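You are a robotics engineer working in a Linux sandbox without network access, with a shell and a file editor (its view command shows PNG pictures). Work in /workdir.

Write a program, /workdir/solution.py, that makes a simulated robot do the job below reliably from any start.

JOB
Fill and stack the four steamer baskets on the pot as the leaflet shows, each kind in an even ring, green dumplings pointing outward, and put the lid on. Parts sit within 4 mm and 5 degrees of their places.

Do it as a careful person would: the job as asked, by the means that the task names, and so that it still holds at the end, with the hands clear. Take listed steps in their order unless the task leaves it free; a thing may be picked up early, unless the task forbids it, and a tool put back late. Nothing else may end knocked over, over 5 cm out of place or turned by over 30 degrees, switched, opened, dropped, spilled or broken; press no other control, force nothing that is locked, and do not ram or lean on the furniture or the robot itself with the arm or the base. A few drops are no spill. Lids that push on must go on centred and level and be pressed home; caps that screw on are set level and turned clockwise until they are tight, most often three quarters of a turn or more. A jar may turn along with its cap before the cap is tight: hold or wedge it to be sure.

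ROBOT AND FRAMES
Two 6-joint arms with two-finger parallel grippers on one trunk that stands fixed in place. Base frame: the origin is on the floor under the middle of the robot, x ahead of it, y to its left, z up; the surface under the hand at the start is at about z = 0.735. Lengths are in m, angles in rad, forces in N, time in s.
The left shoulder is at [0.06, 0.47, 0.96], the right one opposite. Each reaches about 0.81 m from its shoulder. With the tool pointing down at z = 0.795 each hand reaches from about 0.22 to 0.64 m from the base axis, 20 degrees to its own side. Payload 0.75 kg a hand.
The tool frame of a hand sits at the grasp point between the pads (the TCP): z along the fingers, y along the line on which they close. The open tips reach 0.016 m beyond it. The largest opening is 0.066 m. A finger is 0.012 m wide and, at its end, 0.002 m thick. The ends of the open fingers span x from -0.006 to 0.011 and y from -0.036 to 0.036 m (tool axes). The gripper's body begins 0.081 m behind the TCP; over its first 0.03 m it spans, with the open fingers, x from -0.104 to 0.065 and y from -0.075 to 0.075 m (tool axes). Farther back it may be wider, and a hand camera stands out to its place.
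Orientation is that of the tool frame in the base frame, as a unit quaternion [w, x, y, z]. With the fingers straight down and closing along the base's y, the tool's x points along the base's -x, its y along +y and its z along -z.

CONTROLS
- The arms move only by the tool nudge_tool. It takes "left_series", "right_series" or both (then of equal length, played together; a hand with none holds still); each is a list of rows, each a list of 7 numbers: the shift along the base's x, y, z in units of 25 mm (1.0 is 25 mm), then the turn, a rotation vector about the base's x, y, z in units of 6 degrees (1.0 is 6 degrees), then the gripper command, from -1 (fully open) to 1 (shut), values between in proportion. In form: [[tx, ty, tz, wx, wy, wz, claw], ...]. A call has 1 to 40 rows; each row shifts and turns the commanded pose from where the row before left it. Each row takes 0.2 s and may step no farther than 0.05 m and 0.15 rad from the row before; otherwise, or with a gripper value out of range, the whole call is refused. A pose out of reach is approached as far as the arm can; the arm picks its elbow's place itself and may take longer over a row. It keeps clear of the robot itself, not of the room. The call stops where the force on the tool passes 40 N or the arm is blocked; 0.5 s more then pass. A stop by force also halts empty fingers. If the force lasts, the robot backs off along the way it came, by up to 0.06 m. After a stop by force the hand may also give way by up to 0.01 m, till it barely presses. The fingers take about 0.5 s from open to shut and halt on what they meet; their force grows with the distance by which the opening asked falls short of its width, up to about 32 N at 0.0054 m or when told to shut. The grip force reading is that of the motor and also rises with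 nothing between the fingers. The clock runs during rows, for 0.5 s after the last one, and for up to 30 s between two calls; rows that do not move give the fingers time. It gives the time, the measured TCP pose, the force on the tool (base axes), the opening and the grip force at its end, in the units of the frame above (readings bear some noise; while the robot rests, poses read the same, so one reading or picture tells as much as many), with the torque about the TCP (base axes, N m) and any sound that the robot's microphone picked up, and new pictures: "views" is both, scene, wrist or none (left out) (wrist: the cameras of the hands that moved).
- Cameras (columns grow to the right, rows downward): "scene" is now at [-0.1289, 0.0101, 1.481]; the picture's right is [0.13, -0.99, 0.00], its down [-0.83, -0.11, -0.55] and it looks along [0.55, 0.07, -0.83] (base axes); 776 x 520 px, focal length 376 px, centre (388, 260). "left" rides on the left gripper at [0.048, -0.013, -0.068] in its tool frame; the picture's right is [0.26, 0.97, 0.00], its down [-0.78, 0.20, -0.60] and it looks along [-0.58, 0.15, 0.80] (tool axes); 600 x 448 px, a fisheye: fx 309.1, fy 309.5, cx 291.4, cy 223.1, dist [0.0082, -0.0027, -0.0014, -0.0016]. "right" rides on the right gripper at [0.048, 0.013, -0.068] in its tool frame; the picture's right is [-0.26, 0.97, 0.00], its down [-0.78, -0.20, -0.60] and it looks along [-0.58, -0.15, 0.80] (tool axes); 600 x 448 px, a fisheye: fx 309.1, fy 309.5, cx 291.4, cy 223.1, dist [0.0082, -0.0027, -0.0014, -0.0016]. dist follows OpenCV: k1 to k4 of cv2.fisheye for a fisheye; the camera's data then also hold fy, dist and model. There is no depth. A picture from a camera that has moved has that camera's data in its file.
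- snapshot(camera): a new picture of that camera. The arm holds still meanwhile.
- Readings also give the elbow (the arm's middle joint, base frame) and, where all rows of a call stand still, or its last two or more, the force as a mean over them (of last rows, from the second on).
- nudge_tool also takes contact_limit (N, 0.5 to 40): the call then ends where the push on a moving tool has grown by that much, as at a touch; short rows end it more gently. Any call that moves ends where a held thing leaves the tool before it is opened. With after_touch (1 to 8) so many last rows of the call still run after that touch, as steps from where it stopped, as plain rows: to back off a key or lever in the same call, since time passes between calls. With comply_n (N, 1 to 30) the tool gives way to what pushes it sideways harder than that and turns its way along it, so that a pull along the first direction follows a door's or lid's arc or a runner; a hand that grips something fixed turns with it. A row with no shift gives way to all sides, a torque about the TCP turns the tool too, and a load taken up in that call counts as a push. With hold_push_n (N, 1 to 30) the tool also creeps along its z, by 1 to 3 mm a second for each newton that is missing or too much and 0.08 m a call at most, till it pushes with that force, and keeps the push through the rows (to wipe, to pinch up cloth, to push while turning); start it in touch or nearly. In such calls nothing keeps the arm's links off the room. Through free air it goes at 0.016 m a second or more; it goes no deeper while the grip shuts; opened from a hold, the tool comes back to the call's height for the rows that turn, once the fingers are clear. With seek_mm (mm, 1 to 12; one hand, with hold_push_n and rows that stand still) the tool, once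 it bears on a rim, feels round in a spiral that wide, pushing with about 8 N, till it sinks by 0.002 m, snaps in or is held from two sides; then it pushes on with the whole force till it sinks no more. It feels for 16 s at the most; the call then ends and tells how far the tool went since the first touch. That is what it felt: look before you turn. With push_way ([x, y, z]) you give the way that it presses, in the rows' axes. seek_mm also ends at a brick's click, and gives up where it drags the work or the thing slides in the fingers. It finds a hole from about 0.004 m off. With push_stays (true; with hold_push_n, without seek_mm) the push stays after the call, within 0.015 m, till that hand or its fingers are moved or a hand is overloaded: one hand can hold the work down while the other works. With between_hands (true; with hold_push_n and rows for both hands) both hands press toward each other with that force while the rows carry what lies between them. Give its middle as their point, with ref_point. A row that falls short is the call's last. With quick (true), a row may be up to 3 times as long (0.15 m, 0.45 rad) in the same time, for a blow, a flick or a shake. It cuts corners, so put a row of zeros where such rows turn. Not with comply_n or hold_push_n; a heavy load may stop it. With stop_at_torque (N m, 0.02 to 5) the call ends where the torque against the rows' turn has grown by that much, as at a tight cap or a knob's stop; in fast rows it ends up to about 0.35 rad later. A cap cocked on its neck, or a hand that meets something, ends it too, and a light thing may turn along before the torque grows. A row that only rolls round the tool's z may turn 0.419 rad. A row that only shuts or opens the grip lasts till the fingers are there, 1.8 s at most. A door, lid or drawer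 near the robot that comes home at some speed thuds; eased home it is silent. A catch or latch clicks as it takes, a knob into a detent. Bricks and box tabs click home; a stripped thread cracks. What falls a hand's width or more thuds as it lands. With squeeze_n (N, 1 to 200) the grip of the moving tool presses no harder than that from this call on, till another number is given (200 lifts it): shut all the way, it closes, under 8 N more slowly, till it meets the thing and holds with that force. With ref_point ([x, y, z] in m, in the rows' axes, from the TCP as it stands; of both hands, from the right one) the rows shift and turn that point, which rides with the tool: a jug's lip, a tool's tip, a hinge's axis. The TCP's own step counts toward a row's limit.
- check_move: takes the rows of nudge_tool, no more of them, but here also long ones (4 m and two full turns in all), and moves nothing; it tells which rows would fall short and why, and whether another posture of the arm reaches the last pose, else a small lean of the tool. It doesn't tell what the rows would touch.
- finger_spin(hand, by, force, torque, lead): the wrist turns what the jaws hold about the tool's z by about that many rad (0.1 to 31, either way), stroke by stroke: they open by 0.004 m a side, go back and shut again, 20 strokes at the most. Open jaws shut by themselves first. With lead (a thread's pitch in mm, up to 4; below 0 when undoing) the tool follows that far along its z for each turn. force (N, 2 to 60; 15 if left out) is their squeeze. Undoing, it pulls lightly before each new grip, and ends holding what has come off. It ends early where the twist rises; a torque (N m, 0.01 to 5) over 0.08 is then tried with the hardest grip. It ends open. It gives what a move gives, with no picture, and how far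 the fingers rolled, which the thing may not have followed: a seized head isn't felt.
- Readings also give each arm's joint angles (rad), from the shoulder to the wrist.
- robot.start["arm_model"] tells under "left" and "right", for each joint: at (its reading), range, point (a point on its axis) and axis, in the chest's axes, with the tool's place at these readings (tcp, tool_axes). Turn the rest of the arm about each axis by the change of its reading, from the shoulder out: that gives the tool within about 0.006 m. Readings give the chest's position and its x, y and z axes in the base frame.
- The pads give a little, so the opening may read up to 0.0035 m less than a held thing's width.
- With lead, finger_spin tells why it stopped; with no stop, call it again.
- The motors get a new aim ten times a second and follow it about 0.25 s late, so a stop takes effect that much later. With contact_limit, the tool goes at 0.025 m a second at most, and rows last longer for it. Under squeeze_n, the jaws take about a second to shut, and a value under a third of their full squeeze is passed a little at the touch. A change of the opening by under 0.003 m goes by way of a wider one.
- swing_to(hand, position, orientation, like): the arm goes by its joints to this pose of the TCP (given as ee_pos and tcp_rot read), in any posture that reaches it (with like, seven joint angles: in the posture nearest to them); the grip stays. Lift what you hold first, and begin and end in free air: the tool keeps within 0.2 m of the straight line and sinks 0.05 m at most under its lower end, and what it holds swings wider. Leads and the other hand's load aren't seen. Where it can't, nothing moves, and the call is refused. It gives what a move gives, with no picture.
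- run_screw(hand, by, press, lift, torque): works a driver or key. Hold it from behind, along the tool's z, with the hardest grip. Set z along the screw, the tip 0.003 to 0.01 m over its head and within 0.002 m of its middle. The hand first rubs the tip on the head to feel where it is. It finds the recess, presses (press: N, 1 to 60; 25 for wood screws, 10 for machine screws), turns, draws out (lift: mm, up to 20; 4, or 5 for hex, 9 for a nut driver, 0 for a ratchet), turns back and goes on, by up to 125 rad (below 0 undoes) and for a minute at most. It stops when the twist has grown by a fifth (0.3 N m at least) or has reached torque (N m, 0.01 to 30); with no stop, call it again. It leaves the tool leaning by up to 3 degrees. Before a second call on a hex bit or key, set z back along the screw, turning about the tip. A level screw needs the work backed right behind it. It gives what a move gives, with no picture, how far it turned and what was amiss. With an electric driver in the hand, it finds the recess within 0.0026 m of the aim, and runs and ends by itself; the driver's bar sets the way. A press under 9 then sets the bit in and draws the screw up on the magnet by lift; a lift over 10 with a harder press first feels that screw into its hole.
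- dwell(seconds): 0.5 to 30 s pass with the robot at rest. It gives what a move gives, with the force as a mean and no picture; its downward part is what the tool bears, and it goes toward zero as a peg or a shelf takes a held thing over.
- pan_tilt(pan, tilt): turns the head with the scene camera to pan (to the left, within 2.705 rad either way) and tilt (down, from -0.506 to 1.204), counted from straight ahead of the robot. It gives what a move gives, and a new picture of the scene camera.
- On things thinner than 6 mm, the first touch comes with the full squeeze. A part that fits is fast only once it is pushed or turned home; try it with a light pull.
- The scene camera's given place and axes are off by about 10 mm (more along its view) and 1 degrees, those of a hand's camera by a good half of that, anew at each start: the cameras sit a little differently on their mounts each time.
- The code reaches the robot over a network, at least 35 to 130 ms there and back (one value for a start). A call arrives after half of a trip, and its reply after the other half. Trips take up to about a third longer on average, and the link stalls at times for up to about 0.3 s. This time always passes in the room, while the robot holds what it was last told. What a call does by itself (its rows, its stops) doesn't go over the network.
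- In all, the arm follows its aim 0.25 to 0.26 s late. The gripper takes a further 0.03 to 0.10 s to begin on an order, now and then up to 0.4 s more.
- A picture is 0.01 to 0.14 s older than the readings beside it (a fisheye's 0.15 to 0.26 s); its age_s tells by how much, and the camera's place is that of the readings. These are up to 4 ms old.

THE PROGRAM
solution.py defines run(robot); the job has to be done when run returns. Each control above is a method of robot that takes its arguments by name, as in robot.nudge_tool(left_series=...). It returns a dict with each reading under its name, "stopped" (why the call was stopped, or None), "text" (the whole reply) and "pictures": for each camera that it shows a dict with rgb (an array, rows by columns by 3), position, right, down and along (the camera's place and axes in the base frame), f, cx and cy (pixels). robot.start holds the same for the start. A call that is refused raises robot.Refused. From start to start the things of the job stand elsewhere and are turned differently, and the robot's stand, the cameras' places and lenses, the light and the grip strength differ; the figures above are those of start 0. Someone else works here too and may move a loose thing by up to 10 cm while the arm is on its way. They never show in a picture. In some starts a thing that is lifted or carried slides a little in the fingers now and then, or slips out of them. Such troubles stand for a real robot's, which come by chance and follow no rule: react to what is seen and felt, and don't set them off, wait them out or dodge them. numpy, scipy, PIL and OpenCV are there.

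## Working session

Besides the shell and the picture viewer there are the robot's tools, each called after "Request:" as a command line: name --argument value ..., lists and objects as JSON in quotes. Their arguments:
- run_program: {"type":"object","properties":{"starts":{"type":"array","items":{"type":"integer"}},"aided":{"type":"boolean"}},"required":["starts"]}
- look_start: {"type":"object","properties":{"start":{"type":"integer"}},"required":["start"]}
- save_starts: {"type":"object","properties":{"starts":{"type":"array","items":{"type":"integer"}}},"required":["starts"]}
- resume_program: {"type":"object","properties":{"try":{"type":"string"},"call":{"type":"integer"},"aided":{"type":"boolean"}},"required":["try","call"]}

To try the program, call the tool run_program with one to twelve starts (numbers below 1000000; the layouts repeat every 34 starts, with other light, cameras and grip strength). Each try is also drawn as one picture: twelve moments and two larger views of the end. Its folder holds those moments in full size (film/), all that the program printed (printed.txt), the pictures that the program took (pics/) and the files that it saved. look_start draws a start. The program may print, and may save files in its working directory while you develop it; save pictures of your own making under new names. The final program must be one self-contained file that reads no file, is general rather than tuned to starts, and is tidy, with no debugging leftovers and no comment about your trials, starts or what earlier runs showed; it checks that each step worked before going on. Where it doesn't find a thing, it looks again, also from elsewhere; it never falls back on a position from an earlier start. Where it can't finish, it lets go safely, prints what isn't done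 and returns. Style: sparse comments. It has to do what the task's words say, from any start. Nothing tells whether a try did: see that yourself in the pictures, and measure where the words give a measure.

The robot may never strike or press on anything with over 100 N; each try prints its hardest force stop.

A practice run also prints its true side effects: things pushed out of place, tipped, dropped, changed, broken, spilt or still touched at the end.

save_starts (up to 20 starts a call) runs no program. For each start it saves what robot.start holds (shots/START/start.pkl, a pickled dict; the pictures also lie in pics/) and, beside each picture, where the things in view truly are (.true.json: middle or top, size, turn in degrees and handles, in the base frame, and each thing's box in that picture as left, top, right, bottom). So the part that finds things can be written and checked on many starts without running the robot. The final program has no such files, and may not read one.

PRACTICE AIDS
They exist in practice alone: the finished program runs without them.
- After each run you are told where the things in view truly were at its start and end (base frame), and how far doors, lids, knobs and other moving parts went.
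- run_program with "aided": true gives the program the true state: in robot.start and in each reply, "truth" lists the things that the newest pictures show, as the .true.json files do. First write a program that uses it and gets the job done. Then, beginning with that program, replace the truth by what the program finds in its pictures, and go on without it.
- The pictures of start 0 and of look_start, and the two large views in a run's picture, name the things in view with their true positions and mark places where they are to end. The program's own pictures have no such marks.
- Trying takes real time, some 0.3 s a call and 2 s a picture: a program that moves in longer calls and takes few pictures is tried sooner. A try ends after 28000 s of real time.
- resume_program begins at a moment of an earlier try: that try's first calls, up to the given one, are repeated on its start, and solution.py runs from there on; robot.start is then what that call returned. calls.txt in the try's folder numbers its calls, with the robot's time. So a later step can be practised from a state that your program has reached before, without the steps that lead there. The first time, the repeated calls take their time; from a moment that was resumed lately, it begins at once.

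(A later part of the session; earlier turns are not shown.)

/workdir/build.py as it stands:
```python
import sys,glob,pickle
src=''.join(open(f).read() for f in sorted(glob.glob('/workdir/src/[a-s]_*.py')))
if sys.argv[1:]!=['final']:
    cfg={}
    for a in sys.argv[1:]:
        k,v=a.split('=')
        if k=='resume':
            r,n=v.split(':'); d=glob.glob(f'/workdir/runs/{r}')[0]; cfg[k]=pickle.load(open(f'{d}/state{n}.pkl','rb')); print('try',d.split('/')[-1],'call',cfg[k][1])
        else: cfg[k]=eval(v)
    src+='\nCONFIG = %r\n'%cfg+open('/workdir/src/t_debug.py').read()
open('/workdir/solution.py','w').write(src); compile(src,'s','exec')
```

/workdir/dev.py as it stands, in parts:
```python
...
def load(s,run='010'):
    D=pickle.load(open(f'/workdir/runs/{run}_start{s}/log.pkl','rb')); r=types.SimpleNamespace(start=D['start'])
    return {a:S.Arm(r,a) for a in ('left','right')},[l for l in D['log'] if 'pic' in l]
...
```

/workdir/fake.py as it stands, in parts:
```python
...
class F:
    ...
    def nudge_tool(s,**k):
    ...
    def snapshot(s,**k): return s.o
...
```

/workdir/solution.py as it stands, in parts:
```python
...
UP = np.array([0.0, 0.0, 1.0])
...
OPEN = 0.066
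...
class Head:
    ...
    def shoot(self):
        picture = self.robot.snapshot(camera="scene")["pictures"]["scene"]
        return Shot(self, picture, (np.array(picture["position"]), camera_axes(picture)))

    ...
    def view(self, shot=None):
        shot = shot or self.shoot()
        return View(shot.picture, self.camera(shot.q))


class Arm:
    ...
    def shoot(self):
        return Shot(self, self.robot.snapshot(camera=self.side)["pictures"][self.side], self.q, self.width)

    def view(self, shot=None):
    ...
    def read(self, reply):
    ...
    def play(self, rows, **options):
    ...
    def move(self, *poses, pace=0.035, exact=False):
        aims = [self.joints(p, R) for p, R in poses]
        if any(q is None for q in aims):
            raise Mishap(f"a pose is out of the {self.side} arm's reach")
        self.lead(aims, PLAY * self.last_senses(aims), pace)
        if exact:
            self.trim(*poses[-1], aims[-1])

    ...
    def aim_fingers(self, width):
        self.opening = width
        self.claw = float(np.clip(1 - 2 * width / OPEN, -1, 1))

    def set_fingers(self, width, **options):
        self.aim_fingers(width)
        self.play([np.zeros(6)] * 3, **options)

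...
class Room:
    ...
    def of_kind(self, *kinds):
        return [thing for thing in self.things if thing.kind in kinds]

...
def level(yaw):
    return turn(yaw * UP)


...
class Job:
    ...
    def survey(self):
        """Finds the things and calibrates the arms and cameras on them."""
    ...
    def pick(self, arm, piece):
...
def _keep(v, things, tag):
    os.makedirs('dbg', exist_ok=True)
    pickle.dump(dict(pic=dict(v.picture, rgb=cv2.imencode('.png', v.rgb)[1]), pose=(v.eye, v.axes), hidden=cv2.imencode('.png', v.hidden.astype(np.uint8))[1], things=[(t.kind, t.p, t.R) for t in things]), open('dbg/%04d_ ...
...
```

View /workdir/tmp/a.png

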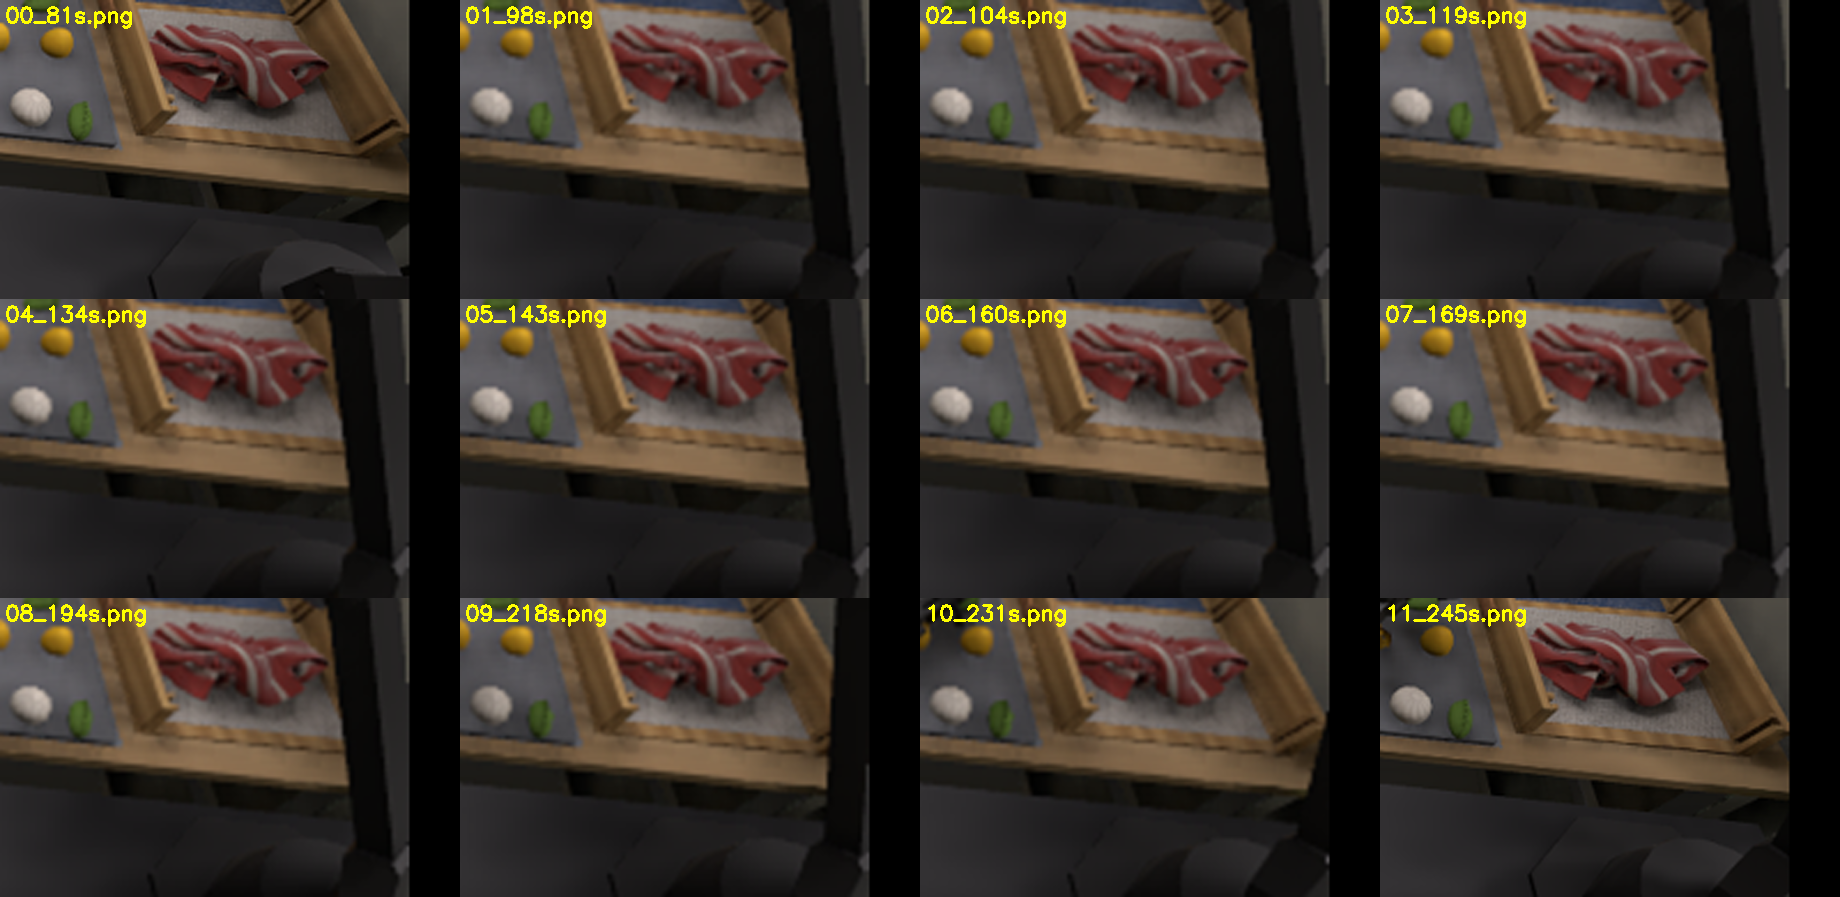

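```bash
cd /workdir; python3 build.py resume=015_start0:1 exp=1; cat >> solution.py <<'E'
class Done(Exception): pass
def experiment(job):
    arm=job.right; N=[0]
    def gone():
        v=arm.view(); _keep(v,[],'x'); n=sum((t.get('centre') or [0,0,0])[2]<-1 for t in _T['truth']); b=n>N[0]; N[0]=max(n,N[0]); return b
    def ramp(a,b,step,jiggle):
        ws=np.linspace(a,b,int(round(abs(a-b)/step))+1)[1:]
        rows=[[0,0,jiggle*(-1)**k,0,0,0,float(1-2*w/1000/OPEN)] for k,w in enumerate(list(ws)+[b,b])]
        r=job.robot.nudge_tool(right_series=rows); arm.read(r); arm.aim_fingers(b/1000)
    W=lambda w:('w%.1f'%w,lambda:arm.set_fingers(w/1000))
    RP=lambda b:('ramp%.1f'%b,lambda:ramp(42,b,0.25,0))
    SH=lambda d:('shift%d'%d,lambda:arm.move((arm.p+arm.R[:,1]*d/1000,arm.R),pace=0.002))
    plans=[[W(42)]+[x for b in (37.4,37,36.6,36.2,35.8,35,34) for x in (RP(b),W(42))],
           [SH(14),SH(-28),W(50),SH(4),W(44),W(40),W(44),W(39),W(44),W(38.5),W(44),W(38),W(44),W(37.5),W(44),W(37),W(44),W(36.5)],
           [W(42),W(38.7),W(42),W(38.3),W(42),W(37.9),W(42),W(37.5),W(42),W(37.1),W(42),W(36.7),W(42),W(36.3),W(42),W(35.9)]]
    for piece,plan in zip(sorted(job.room.of_kind('cone'),key=lambda t:-t.p[1]),plans):
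        def take(*a):
            out=[]
            for name,f in [('down',lambda:0)]+plan:
                f(); g=_T['reply'].get('right_grip_force',0); out.append('%s:%.1f/%.1f'%(name,arm.width*1000,g))
                if gone(): out.append('BROKE v%d'%_T['calls']); break
            print(' '.join(out)); arm.set_fingers(0.055); raise Done
        job.take=take
        try: job.pick(arm,piece)
        except Done: arm.move((arm.p+0.06*UP,arm.R))
    print([t for t in _T['truth'] if 'cone' in t['name']][-1])
E
```

```text
try 015_start0 call 32
```

Request:
resume_program --try "015_start0" --call 32 --aided true

```text
start 0: the program ran to its end; ended at 156 s after 76 calls; force stops 0; side effects: st corn0 broken; st corn1 broken; st corn2 broken; picture: runs/021_start0/film.png
truly, at the start (base frame, m): steamer pot middle [0.542, 0.025, 0.784], turned -90.0 degrees; bamboo steamer basket middle [0.378, 0.387, 0.774], turned -90.0 degrees; frozen white bun middle [0.31, -0.122, 0.763], turned -3.0 degrees; frozen white bun middle [0.34, -0.215, 0.763], turned -9.0 degrees; frozen white bun middle [0.318, -0.324, 0.763], turned -83.0 degrees; bamboo steamer basket middle [0.378, 0.207, 0.774], turned -53.0 degrees; frozen yellow corn cone middle [0.395, -0.153, 0.764], turned -81.0 degrees; frozen yellow corn cone middle [0.42, -0.215, 0.764], turned -2.0 degrees; frozen yellow corn cone middle [0.42, -0.295, 0.764], turned -9.0 degrees; frozen yellow corn cone middle [0.42, -0.375, 0.764], turned -3.0 degrees; bamboo steamer basket middle [0.604, 0.42, 0.774], turned -166.0 degrees; frozen green dumpling middle [0.5, -0.135, 0.761], turned 8.0 degrees; frozen green dumpling middle [0.489, -0.206, 0.761], turned -126.0 degrees; frozen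 green dumpling middle [0.309, -0.383, 0.761], turned -13.0 degrees; frozen green dumpling middle [0.488, -0.368, 0.761], turned 101.0 degrees; bamboo steamer basket middle [0.556, 0.207, 0.774], turned 21.0 degrees
truly, at the end (base frame, m): steamer pot middle [0.542, 0.025, 0.784], turned -90.0 degrees; bamboo steamer basket middle [0.378, 0.387, 0.774], turned -90.0 degrees; frozen white bun middle [0.31, -0.122, 0.763], turned -3.0 degrees; frozen white bun middle [0.34, -0.215, 0.763], turned -9.0 degrees; frozen white bun middle [0.318, -0.324, 0.763], turned -83.0 degrees; bamboo steamer basket middle [0.378, 0.207, 0.774], turned -53.0 degrees; frozen yellow corn cone middle [-8.549, -1.653, -59.983], turned -80.0 degrees; frozen yellow corn cone middle [-8.55, -0.653, -59.983], turned -5.0 degrees; frozen yellow corn cone middle [-8.55, 0.347, -59.983], turned -9.0 degrees; frozen yellow corn cone middle [0.42, -0.375, 0.764], turned -3.0 degrees; bamboo steamer basket middle [0.604, 0.42, 0.774], turned -166.0 degrees; frozen green dumpling middle [0.5, -0.135, 0.761], turned 8.0 degrees; frozen green dumpling middle [0.489, -0.206, 0.761], turned -126.0 degrees; frozen green dumpling middle [0.309, -0.383, 0.761], turned -13.0 degrees; frozen green dumpling middle [0.488, -0.368, 0.761], turned 101.0 degrees; bamboo steamer basket middle [0.556, 0.207, 0.774], turned 21.0 degrees
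down:58.0/0.2 w42.0:42.0/0.1 ramp37.4:36.9/0.1 BROKE v43
down:58.9/0.3 shift14:58.9/0.1 shift-28:58.9/0.1 w50.0:49.9/0.1 shift4:49.9/0.1 w44.0:43.9/0.0 w40.0:40.0/0.1 w44.0:43.9/0.1 w39.0:39.0/0.0 w44.0:43.9/0.2 w38.5:39.0/0.3 w44.0:43.9/0.1 w38.0:38.4/1.3 w44.0:44.4/0.1 w37.5:37.4/0.1 BROKE v79
down:58.0/0.1 w42.0:42.1/0.3 w38.7:38.5/0.8 w42.0:41.5/0.8 w38.3:38.7/0.0 w42.0:41.8/0.2 w37.9:38.2/1.8 w42.0:42.4/0.7 w37.5:38.1/2.3 w42.0:42.1/0.1 w37.1:39.8/1.3 BROKE v106
{'name': 'frozen yellow corn cone', 'centre': [0.42, -0.375, 0.764], 'size': [0.039, 0.039, 0.034], 'yaw': -3.0, 'tilt': 0, 'foot_top_z': [0.747, 0.781]}
```

```bash
cd /workdir; cat > tmp/exp_cone.py <<'E'
class Done(Exception): pass
def experiment(job):
    arm=job.right; N=[0]
    if not job.pot: job.survey()
    def gone():
        arm.shoot(); n=sum((t.get('centre') or [0,0,0])[2]<-1 for t in _T['truth']); b=n>N[0]; N[0]=max(n,N[0]); return b
    def W(w,sq):
        t=_T['t']; arm.set_fingers(w/1000,squeeze_n=sq); return '%.1f/%.1f'%(arm.width*1000,_T['reply']['right_grip_force']),_T['t']-t
    for piece,plan in zip(sorted(job.room.of_kind('cone'),key=lambda t:-t.p[1]),PLANS):
        def take(*a):
            out=[]; p,R=arm.p,arm.R
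            for k in range(REPEAT):
                r=[W(*x) for x in plan]; out.append('>'.join(x[0] for x in r))
                if k==1: out.append('(%s s)'%' '.join('%.1f'%x[1] for x in r))
                if gone(): out.append('BROKE'); break
                W(45,plan[-1][1]); arm.move((p+R[:,1]*0.001*(-1)**k,level(0.06*(k+1))@R))
            print(plan,' '.join(out)); arm.set_fingers(0.055); raise Done
        job.take=take
        try: job.pick(arm,piece)
        except Done: arm.move((arm.p+0.06*UP,arm.R))
E
python3 build.py resume=015_start0:1 exp=1; cat tmp/exp_cone.py >> solution.py; echo 'REPEAT=12; PLANS=[[(38.2,2),(0,2)],[(38.6,2),(0,2)],[(38.3,200),(0,1)]]' >> solution.py
```

```text
try 015_start0 call 32
```

Request:
resume_program --try "015_start0" --call 32 --aided true

```text
start 0: the program ran to its end; ended at 130 s after 32 calls; force stops 0; side effects: st corn0 broken; st corn1 broken; st corn2 broken; picture: runs/022_start0/film.png
truly, at the start (base frame, m): steamer pot middle [0.542, 0.025, 0.784], turned -90.0 degrees; bamboo steamer basket middle [0.378, 0.387, 0.774], turned -90.0 degrees; frozen white bun middle [0.31, -0.122, 0.763], turned -3.0 degrees; frozen white bun middle [0.34, -0.215, 0.763], turned -9.0 degrees; frozen white bun middle [0.318, -0.324, 0.763], turned -83.0 degrees; bamboo steamer basket middle [0.378, 0.207, 0.774], turned -53.0 degrees; frozen yellow corn cone middle [0.395, -0.153, 0.764], turned -81.0 degrees; frozen yellow corn cone middle [0.42, -0.215, 0.764], turned -2.0 degrees; frozen yellow corn cone middle [0.42, -0.295, 0.764], turned -9.0 degrees; frozen yellow corn cone middle [0.42, -0.375, 0.764], turned -3.0 degrees; bamboo steamer basket middle [0.604, 0.42, 0.774],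 turned -166.0 degrees; frozen green dumpling middle [0.5, -0.135, 0.761], turned 8.0 degrees; frozen green dumpling middle [0.489, -0.206, 0.761], turned -126.0 degrees; frozen green dumpling middle [0.309, -0.383, 0.761], turned -13.0 degrees; frozen green dumpling middle [0.488, -0.368, 0.761], turned 101.0 degrees; bamboo steamer basket middle [0.556, 0.207, 0.774], turned 21.0 degrees
truly, at the end (base frame, m): steamer pot middle [0.542, 0.025, 0.784], turned -90.0 degrees; bamboo steamer basket middle [0.378, 0.387, 0.774], turned -90.0 degrees; frozen white bun middle [0.31, -0.122, 0.763], turned -3.0 degrees; frozen white bun middle [0.34, -0.215, 0.763], turned -9.0 degrees; frozen white bun middle [0.318, -0.324, 0.763], turned -83.0 degrees; bamboo steamer basket middle [0.378, 0.207, 0.774], turned -53.0 degrees; frozen yellow corn cone middle [-8.549, -1.653, -59.983], turned -80.0 degrees; frozen yellow corn cone middle [-8.55, -0.653, -59.983], turned -3.0 degrees; frozen yellow corn cone middle [-8.55, 0.347, -59.983], turned -9.0 degrees; frozen yellow corn cone middle [0.42, -0.375, 0.764], turned -3.0 degrees; bamboo steamer basket middle [0.604, 0.42, 0.774], turned -166.0 degrees; frozen green dumpling middle [0.5, -0.135, 0.761], turned 8.0 degrees; frozen green dumpling middle [0.489, -0.206, 0.761], turned -126.0 degrees; frozen green dumpling middle [0.309, -0.383, 0.761], turned -13.0 degrees; frozen green dumpling middle [0.488, -0.368, 0.761], turned 101.0 degrees; bamboo steamer basket middle [0.556, 0.207, 0.774], turned 21.0 degrees
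[(38.2, 2), (0, 2)] 39.0/0.1>23.7/1.9 BROKE
[(38.6, 2), (0, 2)] 38.7/1.2>38.7/1.1 39.1/0.4>31.9/1.2 (1.1 5.9 s) BROKE
[(38.3, 200), (0, 1)] 38.5/0.0>24.8/3.4 BROKE
```

```bash
cd /workdir; python3 build.py resume=015_start0:1 exp=1; cat >> solution.py <<'E'
class Done(Exception): pass
def experiment(job):
    arm=job.right; rng=np.random.default_rng(0); L=[]
    def W(tag,w,sq,rows=1,dz=0):
        t=_T['t']; w0=arm.width; arm.aim_fingers(w/1000); r=arm.play([np.array([0,0,dz,0,0,0])]*rows,squeeze_n=sq)
        L.append((tag,sq,w0*1000,w,arm.width*1000,r['right_grip_force'],_T['t']-t)); return r
    for sq in (200,2):
        for k in range(24):
            W('open',44+rng.uniform(0,3),sq); W('close',39-0.11*k,sq)
    for sq in (200,7,2,1):
        W('o',66,200); W('timed',0,sq,1,0.04)
        for k in range(4):
            r=job.robot.snapshot(camera='right'); L.append(('snap',sq,0,0,r.get('right_gripper_width',-1)*1000,r.get('right_grip_force',-1),r.get('t',0)))
        W('timed',0,sq,1,-0.04); W('timed',0,sq,1,0.04)
    W('o',66,200)
    piece=max(job.room.of_kind('bun'),key=lambda t:t.p[1])
    def take(*a):
        for sq in (200,2,1):
            for k in range(14):
                W('bopen',50+rng.uniform(0,2),sq); W('bun',45.2-0.15*k,sq,3)
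        for sq in (1,1,2,2,3,3,4,4,6,6):
            W('bopen',50,sq); W('bunshut',0,sq,3); r=job.robot.dwell(seconds=1); L.append(('dwell',sq,0,0,r['right_gripper_width']*1000,r['right_grip_force'],0))
        W('o',66,200); raise Done
    job.take=take
    try: job.pick(arm,piece)
    except Done: arm.move((arm.p+0.06*UP,arm.R))
    pickle.dump(L,open('grip.pkl','wb'))
E
```

```text
try 015_start0 call 32
```

Request:
resume_program --try "015_start0" --call 32 --aided true

```text
start 0: the program ran to its end; ended at 360 s after 250 calls; force stops 0; side effects: none; picture: runs/023_start0/film.png
truly, at the start (base frame, m): steamer pot middle [0.542, 0.025, 0.784], turned -90.0 degrees; bamboo steamer basket middle [0.378, 0.387, 0.774], turned -90.0 degrees; frozen white bun middle [0.31, -0.122, 0.763], turned -3.0 degrees; frozen white bun middle [0.34, -0.215, 0.763], turned -9.0 degrees; frozen white bun middle [0.318, -0.324, 0.763], turned -83.0 degrees; bamboo steamer basket middle [0.378, 0.207, 0.774], turned -53.0 degrees; frozen yellow corn cone middle [0.395, -0.153, 0.764], turned -81.0 degrees; frozen yellow corn cone middle [0.42, -0.215, 0.764], turned -2.0 degrees; frozen yellow corn cone middle [0.42, -0.295, 0.764], turned -9.0 degrees; frozen yellow corn cone middle [0.42, -0.375, 0.764], turned -3.0 degrees; bamboo steamer basket middle [0.604, 0.42, 0.774], turned -166.0 degrees; frozen green dumpling middle [0.5, -0.135, 0.761], turned 8.0 degrees; frozen green dumpling middle [0.489, -0.206, 0.761], turned -126.0 degrees; frozen green dumpling middle [0.309, -0.383, 0.761], turned -13.0 degrees; frozen green dumpling middle [0.488, -0.368, 0.761], turned 101.0 degrees; bamboo steamer basket middle [0.556, 0.207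, 0.774], turned 21.0 degrees
truly, at the end (base frame, m): steamer pot middle [0.542, 0.025, 0.784], turned -90.0 degrees; bamboo steamer basket middle [0.378, 0.387, 0.774], turned -90.0 degrees; frozen white bun middle [0.31, -0.125, 0.763], turned -2.0 degrees; frozen white bun middle [0.34, -0.215, 0.763], turned -9.0 degrees; frozen white bun middle [0.318, -0.324, 0.763], turned -83.0 degrees; bamboo steamer basket middle [0.378, 0.207, 0.774], turned -53.0 degrees; frozen yellow corn cone middle [0.395, -0.153, 0.764], turned -81.0 degrees; frozen yellow corn cone middle [0.42, -0.215, 0.764], turned -2.0 degrees; frozen yellow corn cone middle [0.42, -0.295, 0.764], turned -9.0 degrees; frozen yellow corn cone middle [0.42, -0.375, 0.764], turned -3.0 degrees; bamboo steamer basket middle [0.604, 0.42, 0.774], turned -166.0 degrees; frozen green dumpling middle [0.5, -0.135, 0.761], turned 8.0 degrees; frozen green dumpling middle [0.489, -0.206, 0.761], turned -126.0 degrees; frozen green dumpling middle [0.309, -0.383, 0.761], turned -13.0 degrees; frozen green dumpling middle [0.488, -0.368, 0.761], turned 101.0 degrees; bamboo steamer basket middle [0.556, 0.207, 0.774], turned 21.0 degrees
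```

```bash
cd /workdir; python3 - <<'E'
import pickle
L=pickle.load(open('runs/023_start0/grip.pkl','rb'))
for tag in ('close','bun'):
  for sq in (200,2,1):
    x=[l for l in L if l[0]==tag and l[1]==sq]
    if x: print(tag,sq,' '.join('%.1f>%.2f=%.1f/%.1f(%.1f)'%l[2:] for l in x))
print(' '.join('%s%g:%.1f/%.1f(%.2f)'%(l[0][0],l[1],*l[4:]) for l in L if l[0] in('timed','snap')))
print(' '.join('%s%g:%.1f/%.1f(%.1f)'%(l[0][0],l[1],*l[4:]) for l in L if l[0] in('bunshut','dwell')))
E
```

```text
close 200 46.0>39.00=39.0/0.0(1.0) 45.0>38.89=39.0/0.0(0.7) 43.9>38.78=39.0/0.0(1.0) 43.9>38.67=39.0/0.1(1.2) 46.0>38.56=39.0/0.1(0.8) 46.9>38.45=37.9/0.1(1.0) 46.0>38.34=37.9/0.0(0.9) 46.0>38.23=37.9/0.0(0.9) 46.0>38.12=37.9/0.0(0.7) 46.9>38.01=37.9/0.2(0.8) 46.0>37.90=37.9/0.0(1.0) 43.9>37.79=37.9/0.1(1.0) 46.9>37.68=37.9/0.0(0.9) 43.9>37.57=37.9/0.1(0.9) 46.0>37.46=37.0/0.2(0.9) 45.0>37.35=37.0/0.0(0.7) 46.9>37.24=37.0/0.1(1.0) 46.0>37.13=37.0/0.0(0.8) 45.0>37.02=37.0/0.0(0.9) 45.0>36.91=37.0/0.0(0.9) 43.9>36.80=37.0/0.1(0.9) 43.9>36.69=37.0/0.1(0.9) 46.0>36.58=37.0/0.1(0.7) 46.0>36.47=36.0/0.0(1.0)
close 2 46.0>39.00=39.0/0.1(1.0) 45.0>38.89=37.9/0.0(1.0) 46.9>38.78=38.9/0.0(1.1) 46.9>38.67=36.9/0.2(1.2) 45.9>38.56=38.9/0.0(0.9) 45.9>38.45=38.9/0.0(0.9) 45.9>38.34=38.9/0.1(0.9) 44.9>38.23=37.9/0.1(0.9) 44.9>38.12=37.9/0.1(0.8) 45.9>38.01=39.0/0.1(1.5) 45.9>37.90=38.9/0.1(0.9) 44.9>37.79=37.8/0.1(1.2) 45.7>37.68=38.5/0.1(1.7) 46.5>37.57=36.4/0.1(1.1) 46.5>37.46=36.4/0.0(1.1) 45.4>37.35=36.4/0.1(1.2) 45.4>37.24=35.5/0.1(1.2) 44.5>37.13=37.5/0.0(0.9) 45.4>37.02=35.5/0.1(1.1) 45.4>36.91=35.5/0.0(1.1) 45.4>36.80=35.5/0.1(1.1) 46.5>36.69=36.4/0.0(1.2) 44.5>36.58=37.5/0.1(1.0) 45.4>36.47=35.2/0.1(1.4)
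bun 200 50.5>45.20=45.4/2.4(1.6) 51.4>45.05=45.4/2.3(1.7) 51.4>44.90=45.3/2.7(1.2) 50.3>44.75=45.1/2.9(1.3) 52.2>44.60=45.1/3.0(1.3) 50.3>44.45=45.1/2.9(1.3) 51.2>44.30=45.1/3.0(1.1) 50.3>44.15=45.1/2.9(1.9) 51.2>44.00=45.0/4.5(1.5) 52.0>43.85=44.9/7.1(1.6) 50.8>43.70=44.9/7.8(1.2) 49.8>43.55=44.9/7.9(1.2) 50.8>43.40=44.7/8.0(1.6) 50.7>43.25=44.9/7.0(1.3)
bun 2 49.8>45.20=45.4/1.7(2.0) 51.4>45.05=45.1/2.1(1.5) 50.3>44.90=45.0/3.8(2.1) 51.0>44.75=53.1/0.1(1.4) 50.7>44.60=45.0/4.2(1.3) 52.0>44.45=44.9/5.3(1.5) 50.8>44.30=45.0/3.6(1.5) 49.9>44.15=58.0/0.4(1.8) 51.2>44.00=45.1/3.1(1.4) 52.0>43.85=45.4/1.4(1.6) 50.5>43.70=45.1/3.5(2.0) 52.0>43.55=45.1/3.7(2.0) 50.7>43.40=45.0/4.0(1.3) 51.0>43.25=45.1/3.3(1.3)
bun 1 51.2>45.20=45.4/1.1(1.7) 52.5>45.05=45.3/2.7(2.0) 52.4>44.90=45.4/1.6(2.1) 51.4>44.75=47.3/1.8(1.9) 51.6>44.60=45.0/1.6(1.4) 51.0>44.45=44.9/2.8(2.3) 50.8>44.30=44.5/2.6(1.3) 51.4>44.15=44.9/1.0(1.3) 50.8>44.00=54.0/0.1(1.5) 51.0>43.85=44.2/0.5(1.4) 51.2>43.70=43.9/2.6(1.9) 52.0>43.55=43.9/1.9(1.5) 49.9>43.40=54.1/0.1(2.2) 51.6>43.25=50.4/0.0(2.2)
t200:0.0/24.8(1.10) s200:-1000.0/-1.0(0.00) s200:-1000.0/-1.0(0.00) s200:-1000.0/-1.0(0.00) s200:-1000.0/-1.0(0.00) t200:0.0/24.9(1.00) t200:0.0/24.9(0.70) t7:0.0/0.0(4.50) s7:-1000.0/-1.0(0.00) s7:-1000.0/-1.0(0.00) s7:-1000.0/-1.0(0.00) s7:-1000.0/-1.0(0.00) t7:0.0/0.2(1.00) t7:0.0/0.2(0.70) t2:0.1/0.1(4.70) s2:-1000.0/-1.0(0.00) s2:-1000.0/-1.0(0.00) s2:-1000.0/-1.0(0.00) s2:-1000.0/-1.0(0.00) t2:0.1/0.0(1.00) t2:0.1/0.1(0.70) t1:0.0/0.0(4.80) s1:-1000.0/-1.0(0.00) s1:-1000.0/-1.0(0.00) s1:-1000.0/-1.0(0.00) s1:-1000.0/-1.0(0.00) t1:0.0/0.1(0.90) t1:0.0/0.0(0.80)
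b1:43.9/3.3(2.1) d1:43.9/3.7(0.0) b1:43.9/3.0(1.5) d1:43.9/3.3(0.0) b2:43.9/3.2(1.5) d2:43.9/3.2(0.0) b2:43.8/3.8(2.7) d2:43.7/3.6(0.0) b3:44.4/4.1(1.6) d3:44.4/4.1(0.0) b3:43.9/4.3(2.0) d3:43.9/4.4(0.0) b4:43.8/4.7(1.5) d4:43.8/4.9(0.0) b4:43.9/3.5(1.6) d4:43.9/3.3(0.0) b6:43.5/8.6(1.6) d6:43.5/8.7(0.0) b6:44.2/6.1(1.9) d6:44.2/6.4(0.0)
```

```bash
cd /workdir; ls; wc -l src/*.py; cat build.py; cat src/c_arm.py
```

```text
an1.py
an2.py
an3.py
an4.py
an5.py
an6.py
an7.py
an8.py
an9.py
base0.py
build.py
dev.py
dv.py
eng.py
f2.py
fake.py
fing.py
geo.py
kin.py
m1.py
pics
r1.py
runs
s1.py
s2.py
s3.py
s4.py
s5.py
sh1.py
sh2.py
sh3.py
sheet.py
shots
solution.py
src
start0
t1.py
t2.py
tmp
tr.py
v1.py
v2.py
walk.py
walk2.py
walk3.py
walk4.py
   64 src/a_geom.py
  476 src/b_vision.py
  224 src/c_arm.py
   73 src/d_calibrate.py
  116 src/e_room.py
  645 src/f_job.py
   93 src/t_debug.py
   21 src/t_survey.py
 1712 total
import sys,glob,pickle
src=''.join(open(f).read() for f in sorted(glob.glob('/workdir/src/[a-s]_*.py')))
if sys.argv[1:]!=['final']:
    cfg={}
    for a in sys.argv[1:]:
        k,v=a.split('=')
        if k=='resume':
            r,n=v.split(':'); d=glob.glob(f'/workdir/runs/{r}')[0]; cfg[k]=pickle.load(open(f'{d}/state{n}.pkl','rb')); print('try',d.split('/')[-1],'call',cfg[k][1])
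        else: cfg[k]=eval(v)
    src+='\nCONFIG = %r\n'%cfg+open('/workdir/src/t_debug.py').read()
open('/workdir/solution.py','w').write(src); compile(src,'s','exec')
# ---------------------------------------------------------------- arms

JOINTS = [0, 1, 3, 4, 5, 6]
PLAY = np.array([0.0022, 0.012, 0.008, 0.002, 0.003, 0.003])  # friction dead band of each joint
SAG = np.array([0, -0.012, -0.010, 0, 0, 0])
WRIST_REACH = 0.586


@dataclass(eq=False)
class Shot:
    source: object
    picture: dict
    q: np.ndarray = None
    width: float = 0.0


class Head:
    """The scene camera; self.errors corrects its given place and axes."""

    DOUBT = np.array([0.012] * 3 + [0.02] * 3)

    def __init__(self, robot):
        self.robot = robot
        self.errors = np.zeros(6)

    def shoot(self):
        picture = self.robot.snapshot(camera="scene")["pictures"]["scene"]
        return Shot(self, picture, (np.array(picture["position"]), camera_axes(picture)))

    def camera(self, given, errors=None):
        errors = self.errors if errors is None else errors
        return given[0] + errors[:3], turn(errors[3:]) @ given[1]

    def view(self, shot=None):
        shot = shot or self.shoot()
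        return View(shot.picture, self.camera(shot.q))


class Arm:
    """Poses are those of the real fingers: the readings corrected by self.errors."""

    DOUBT = np.array([0.015, 0.015, 0.015, 0.05, 0.05, 0.05] + [0.005] * 3 + [0.0015] * 3 + [0.008] * 3)

    def __init__(self, robot, side):
        self.robot, self.side = robot, side
        start = robot.start
        model = start["arm_model"][side]
        chest, axes = np.array(start["chest position"]), np.array(start["chest axes"])
        self.zero = np.array(model["at"])[JOINTS]
        self.limits = np.array(model["range"])[JOINTS]
        self.axes = unit(np.array(model["axis"])[JOINTS] @ axes)
        self.pivots = np.array(model["point"])[JOINTS] @ axes + chest
        self.tcp = np.array(model["tcp"]) @ axes + chest
        self.tool = Rotation.from_matrix((np.array(model["tool_axes"]) @ axes).T).as_matrix()
        self.shoulder = self.pivots[1]
        self.errors = np.zeros(15)  # joint offsets, shift of the base, shift of the tool, turn of the camera
        self.slack = np.zeros(6)
        self.aim_fingers(OPEN)
        self.load = None  # the thing last taken
        self.held = None  # its pose in the tool frame while it is held
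        self.grip = 0.0  # its width
        self.read(start)
        picture = start["pictures"][side]
        p, R = self.chain(self.q)[:2]
        self.eye = R.T @ (picture["position"] - p)
        self.eye_axes = R.T @ camera_axes(picture)

    def chain(self, q):
        R, t, axes, pivots = np.eye(3), np.zeros(3), [], []
        for axis, pivot, angle in zip(self.axes, self.pivots, q - self.zero):
            axes.append(R @ axis)
            pivots.append(R @ pivot + t)
            step = turn(axis * angle)
            t = t + R @ (pivot - step @ pivot)
            R = R @ step
        p = R @ self.tcp + t
        axes, pivots = np.array(axes), np.array(pivots)
        return p, R @ self.tool, np.vstack([np.cross(axes, p - pivots).T, axes.T]), pivots

    def hand(self, q, errors=None):
        errors = self.errors if errors is None else errors
        p, R, J, pivots = self.chain(q + errors[:6])
        return p + errors[6:9] + R @ errors[9:12], R, J, pivots

    def camera(self, q, errors=None):
        errors = self.errors if errors is None else errors
        p, R = self.hand(q, errors)[:2]
        return p + R @ self.eye, R @ turn(errors[12:]) @ self.eye_axes

    def shoot(self):
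        return Shot(self, self.robot.snapshot(camera=self.side)["pictures"][self.side], self.q, self.width)

    def view(self, shot=None):
        shot = shot or self.shoot()
        view = View(shot.picture, self.camera(shot.q))
        p, R = self.hand(shot.q)[:2]
        for side in (-1, 1):
            for part in FINGER_PARTS:
                view.hide(p + finger(part, side, shot.width) @ R.T)
        return view

    def read(self, reply):
        q = np.array(reply[self.side + "_joint angles"])[JOINTS]
        p, _, J, _ = self.chain(q)
        J = J[:3]
        self.q = q + J.T @ np.linalg.solve(J @ J.T + 0.01 * np.eye(3), reply[self.side + "_ee_pos"] - p)
        self.p, self.R = self.hand(self.q)[:2]
        self.width = reply[self.side + "_gripper_width"]
        self.force = np.array(reply[self.side + "_force"])

    def joints(self, p, R):
        """The joint readings that give this pose, or None if it is out of reach."""
        wrist = p - 0.2 * R[:, 2] - self.shoulder - self.errors[6:9]
        if not 0.17 < np.linalg.norm(wrist) < WRIST_REACH:
            return None
        heading = bearing(wrist)
        elbow = 2 * np.arccos(np.linalg.norm(wrist) / 0.606)
        rise = np.arcsin(unit(wrist)[2])
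        q = np.array([heading * np.sign(self.axes[0, 2]), 1.37 - rise - elbow / 2, elbow, 0, 0, 0])
        _, straight, J, _ = self.hand(q)
        basis = np.c_[J[3:, 3], J[3:, 4], np.cross(J[3:, 3], J[3:, 4])]
        q[3:] = Rotation.from_matrix(basis.T @ R @ straight.T @ basis).as_euler("XYX")
        q[5] *= np.sign(J[3:, 3] @ J[3:, 5])
        for _ in range(20):
            here, axes, J, _ = self.hand(q)
            miss = np.r_[p - here, rotvec(R @ axes.T)]
            if np.abs(miss).max() < 2e-5:
                inside = (q > self.limits[:, 0] + 0.06) & (q < self.limits[:, 1] - 0.06)
                return q if inside.all() and q[4] > 0.2 and abs(q[3]) < 2.2 else None
            step = np.linalg.solve(J.T @ J + 1e-6 * np.eye(6), J.T @ miss)
            q = q + step * min(1, 0.4 / np.abs(step).max())
        return None

    def play(self, rows, **options):
        for first in range(0, len(rows), 40):
            series = [[float(x) for x in row] + [self.claw] for row in rows[first:first + 40]]
            reply = self.robot.nudge_tool(**{self.side + "_series": series}, **options)
            self.read(reply)
            if reply["stopped"]:
                break
        return reply

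    def follow(self, aims, pace):
        """Leads the commanded pose along straight lines through these joint angles."""
        path = [q + SAG for q in [self.q + self.slack] + aims]
        p, R = self.chain(path[0])[:2]
        rows = []
        for a, b in zip(path, path[1:]):
            begin, end = p, self.chain(b)[0]
            swing = max(np.abs(b - a)[3:].max(), abs((b - a)[5] - (b - a)[0])) * 1.15
            count = int(np.ceil(max(np.linalg.norm(end - begin) / pace, swing / 0.14, 0.01)))
            shares = np.linspace(0, 1, count + 1)[1:]
            if count > 2:
                shares = np.cumsum([0.35] + [1] * count + [0.35]) / (count + 0.7)
            for share in shares:
                next_p, next_R = begin + (end - begin) * share, self.chain(a + (b - a) * share)[1]
                spin = rotvec(next_R @ R.T)
                parts = int(np.linalg.norm(spin) / 0.149) + 1
                rows += [np.r_[(next_p - p) / 0.025, spin / np.radians(6)] / parts] * parts
                p, R = next_p, next_R
        return self.play(rows + [np.zeros(6)])

    def lead(self, aims, slack, pace):
        """Goes through the joint angles; the command ends beyond the last ones by slack."""
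        before = self.q
        stopped = self.follow(aims[:-1] + [aims[-1] + slack], pace)["stopped"]
        if stopped:
            self.slack = np.zeros(6)
            raise Mishap(f"the {self.side} arm was stopped: {stopped}")
        slid = (np.abs(self.q - before) > 0.0015) & (np.abs(slack) > 0.5 * PLAY)
        self.slack = np.where(slid, PLAY * np.sign(slack), np.clip(aims[-1] + slack - self.q, -PLAY, PLAY))

    def last_senses(self, aims):
        """Which way each joint turns last on the straight lines through these joint angles."""
        senses = np.where(self.slack < 0, -1, 1)
        for a, b in zip([self.q] + aims, aims):
            end, _, J, _ = self.hand(b)
            rate = np.linalg.solve(J, np.r_[end - self.hand(a)[0], J[3:] @ (b - a)])
            senses = np.where(np.abs(rate) > 0.002, np.sign(rate), senses)
        return senses

    def move(self, *poses, pace=0.035, exact=False):
        aims = [self.joints(p, R) for p, R in poses]
        if any(q is None for q in aims):
            raise Mishap(f"a pose is out of the {self.side} arm's reach")
        self.lead(aims, PLAY * self.last_senses(aims), pace)
        if exact:
            self.trim(*poses[-1], aims[-1])

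    def trim(self, p, R, goal):
        """Takes out what is left of the way. The big joints stick and slip, so the wrist does what it can."""
        for attempt in range(6):
            miss = np.r_[p - self.p, rotvec(R @ self.R.T)]
            local = np.kron(np.eye(2), R.T)
            x, y, depth, *tilt, roll = local @ miss
            tilt = np.hypot(tilt[0] + y / 0.2, tilt[1] - x / 0.2)
            if attempt < 4 and (abs(depth) > 0.0015 + 0.0003 * attempt or tilt > 0.018):
                step = np.where(np.abs(goal - self.q) > 0.002, goal - self.q, 0)
            elif np.hypot(x, y) > 0.0006 + 0.0001 * attempt or abs(roll) > 0.008:
                J = local @ self.hand(self.q)[2]
                step = np.r_[0, 0, 0, np.linalg.solve(J[[0, 1, 5], 3:], [x, y, roll])]
            else:
                break
            slack = PLAY * np.sign(step) * (np.abs(step) > 0.0007)
            self.lead([self.q + step], 0.9 * slack + 0.1 * self.slack, 0.02)

    def aim_fingers(self, width):
        self.opening = width
        self.claw = float(np.clip(1 - 2 * width / OPEN, -1, 1))

    def set_fingers(self, width, **options):
        self.aim_fingers(width)
        self.play([np.zeros(6)] * 3, **options)

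    def pulled_in(self, p, R):
        """The pose, moved toward the shoulder as far as is needed to reach it."""
        wrist = p - 0.2 * R[:, 2] - self.shoulder - self.errors[6:9]
        room = np.sqrt(max((WRIST_REACH - 0.004) ** 2 - wrist[2] ** 2, 0.01))
        return p - max(np.hypot(*wrist[:2]) - room, 0) * way(bearing(wrist)), R

    def heading(self, p):
        return bearing(p - self.shoulder)
```

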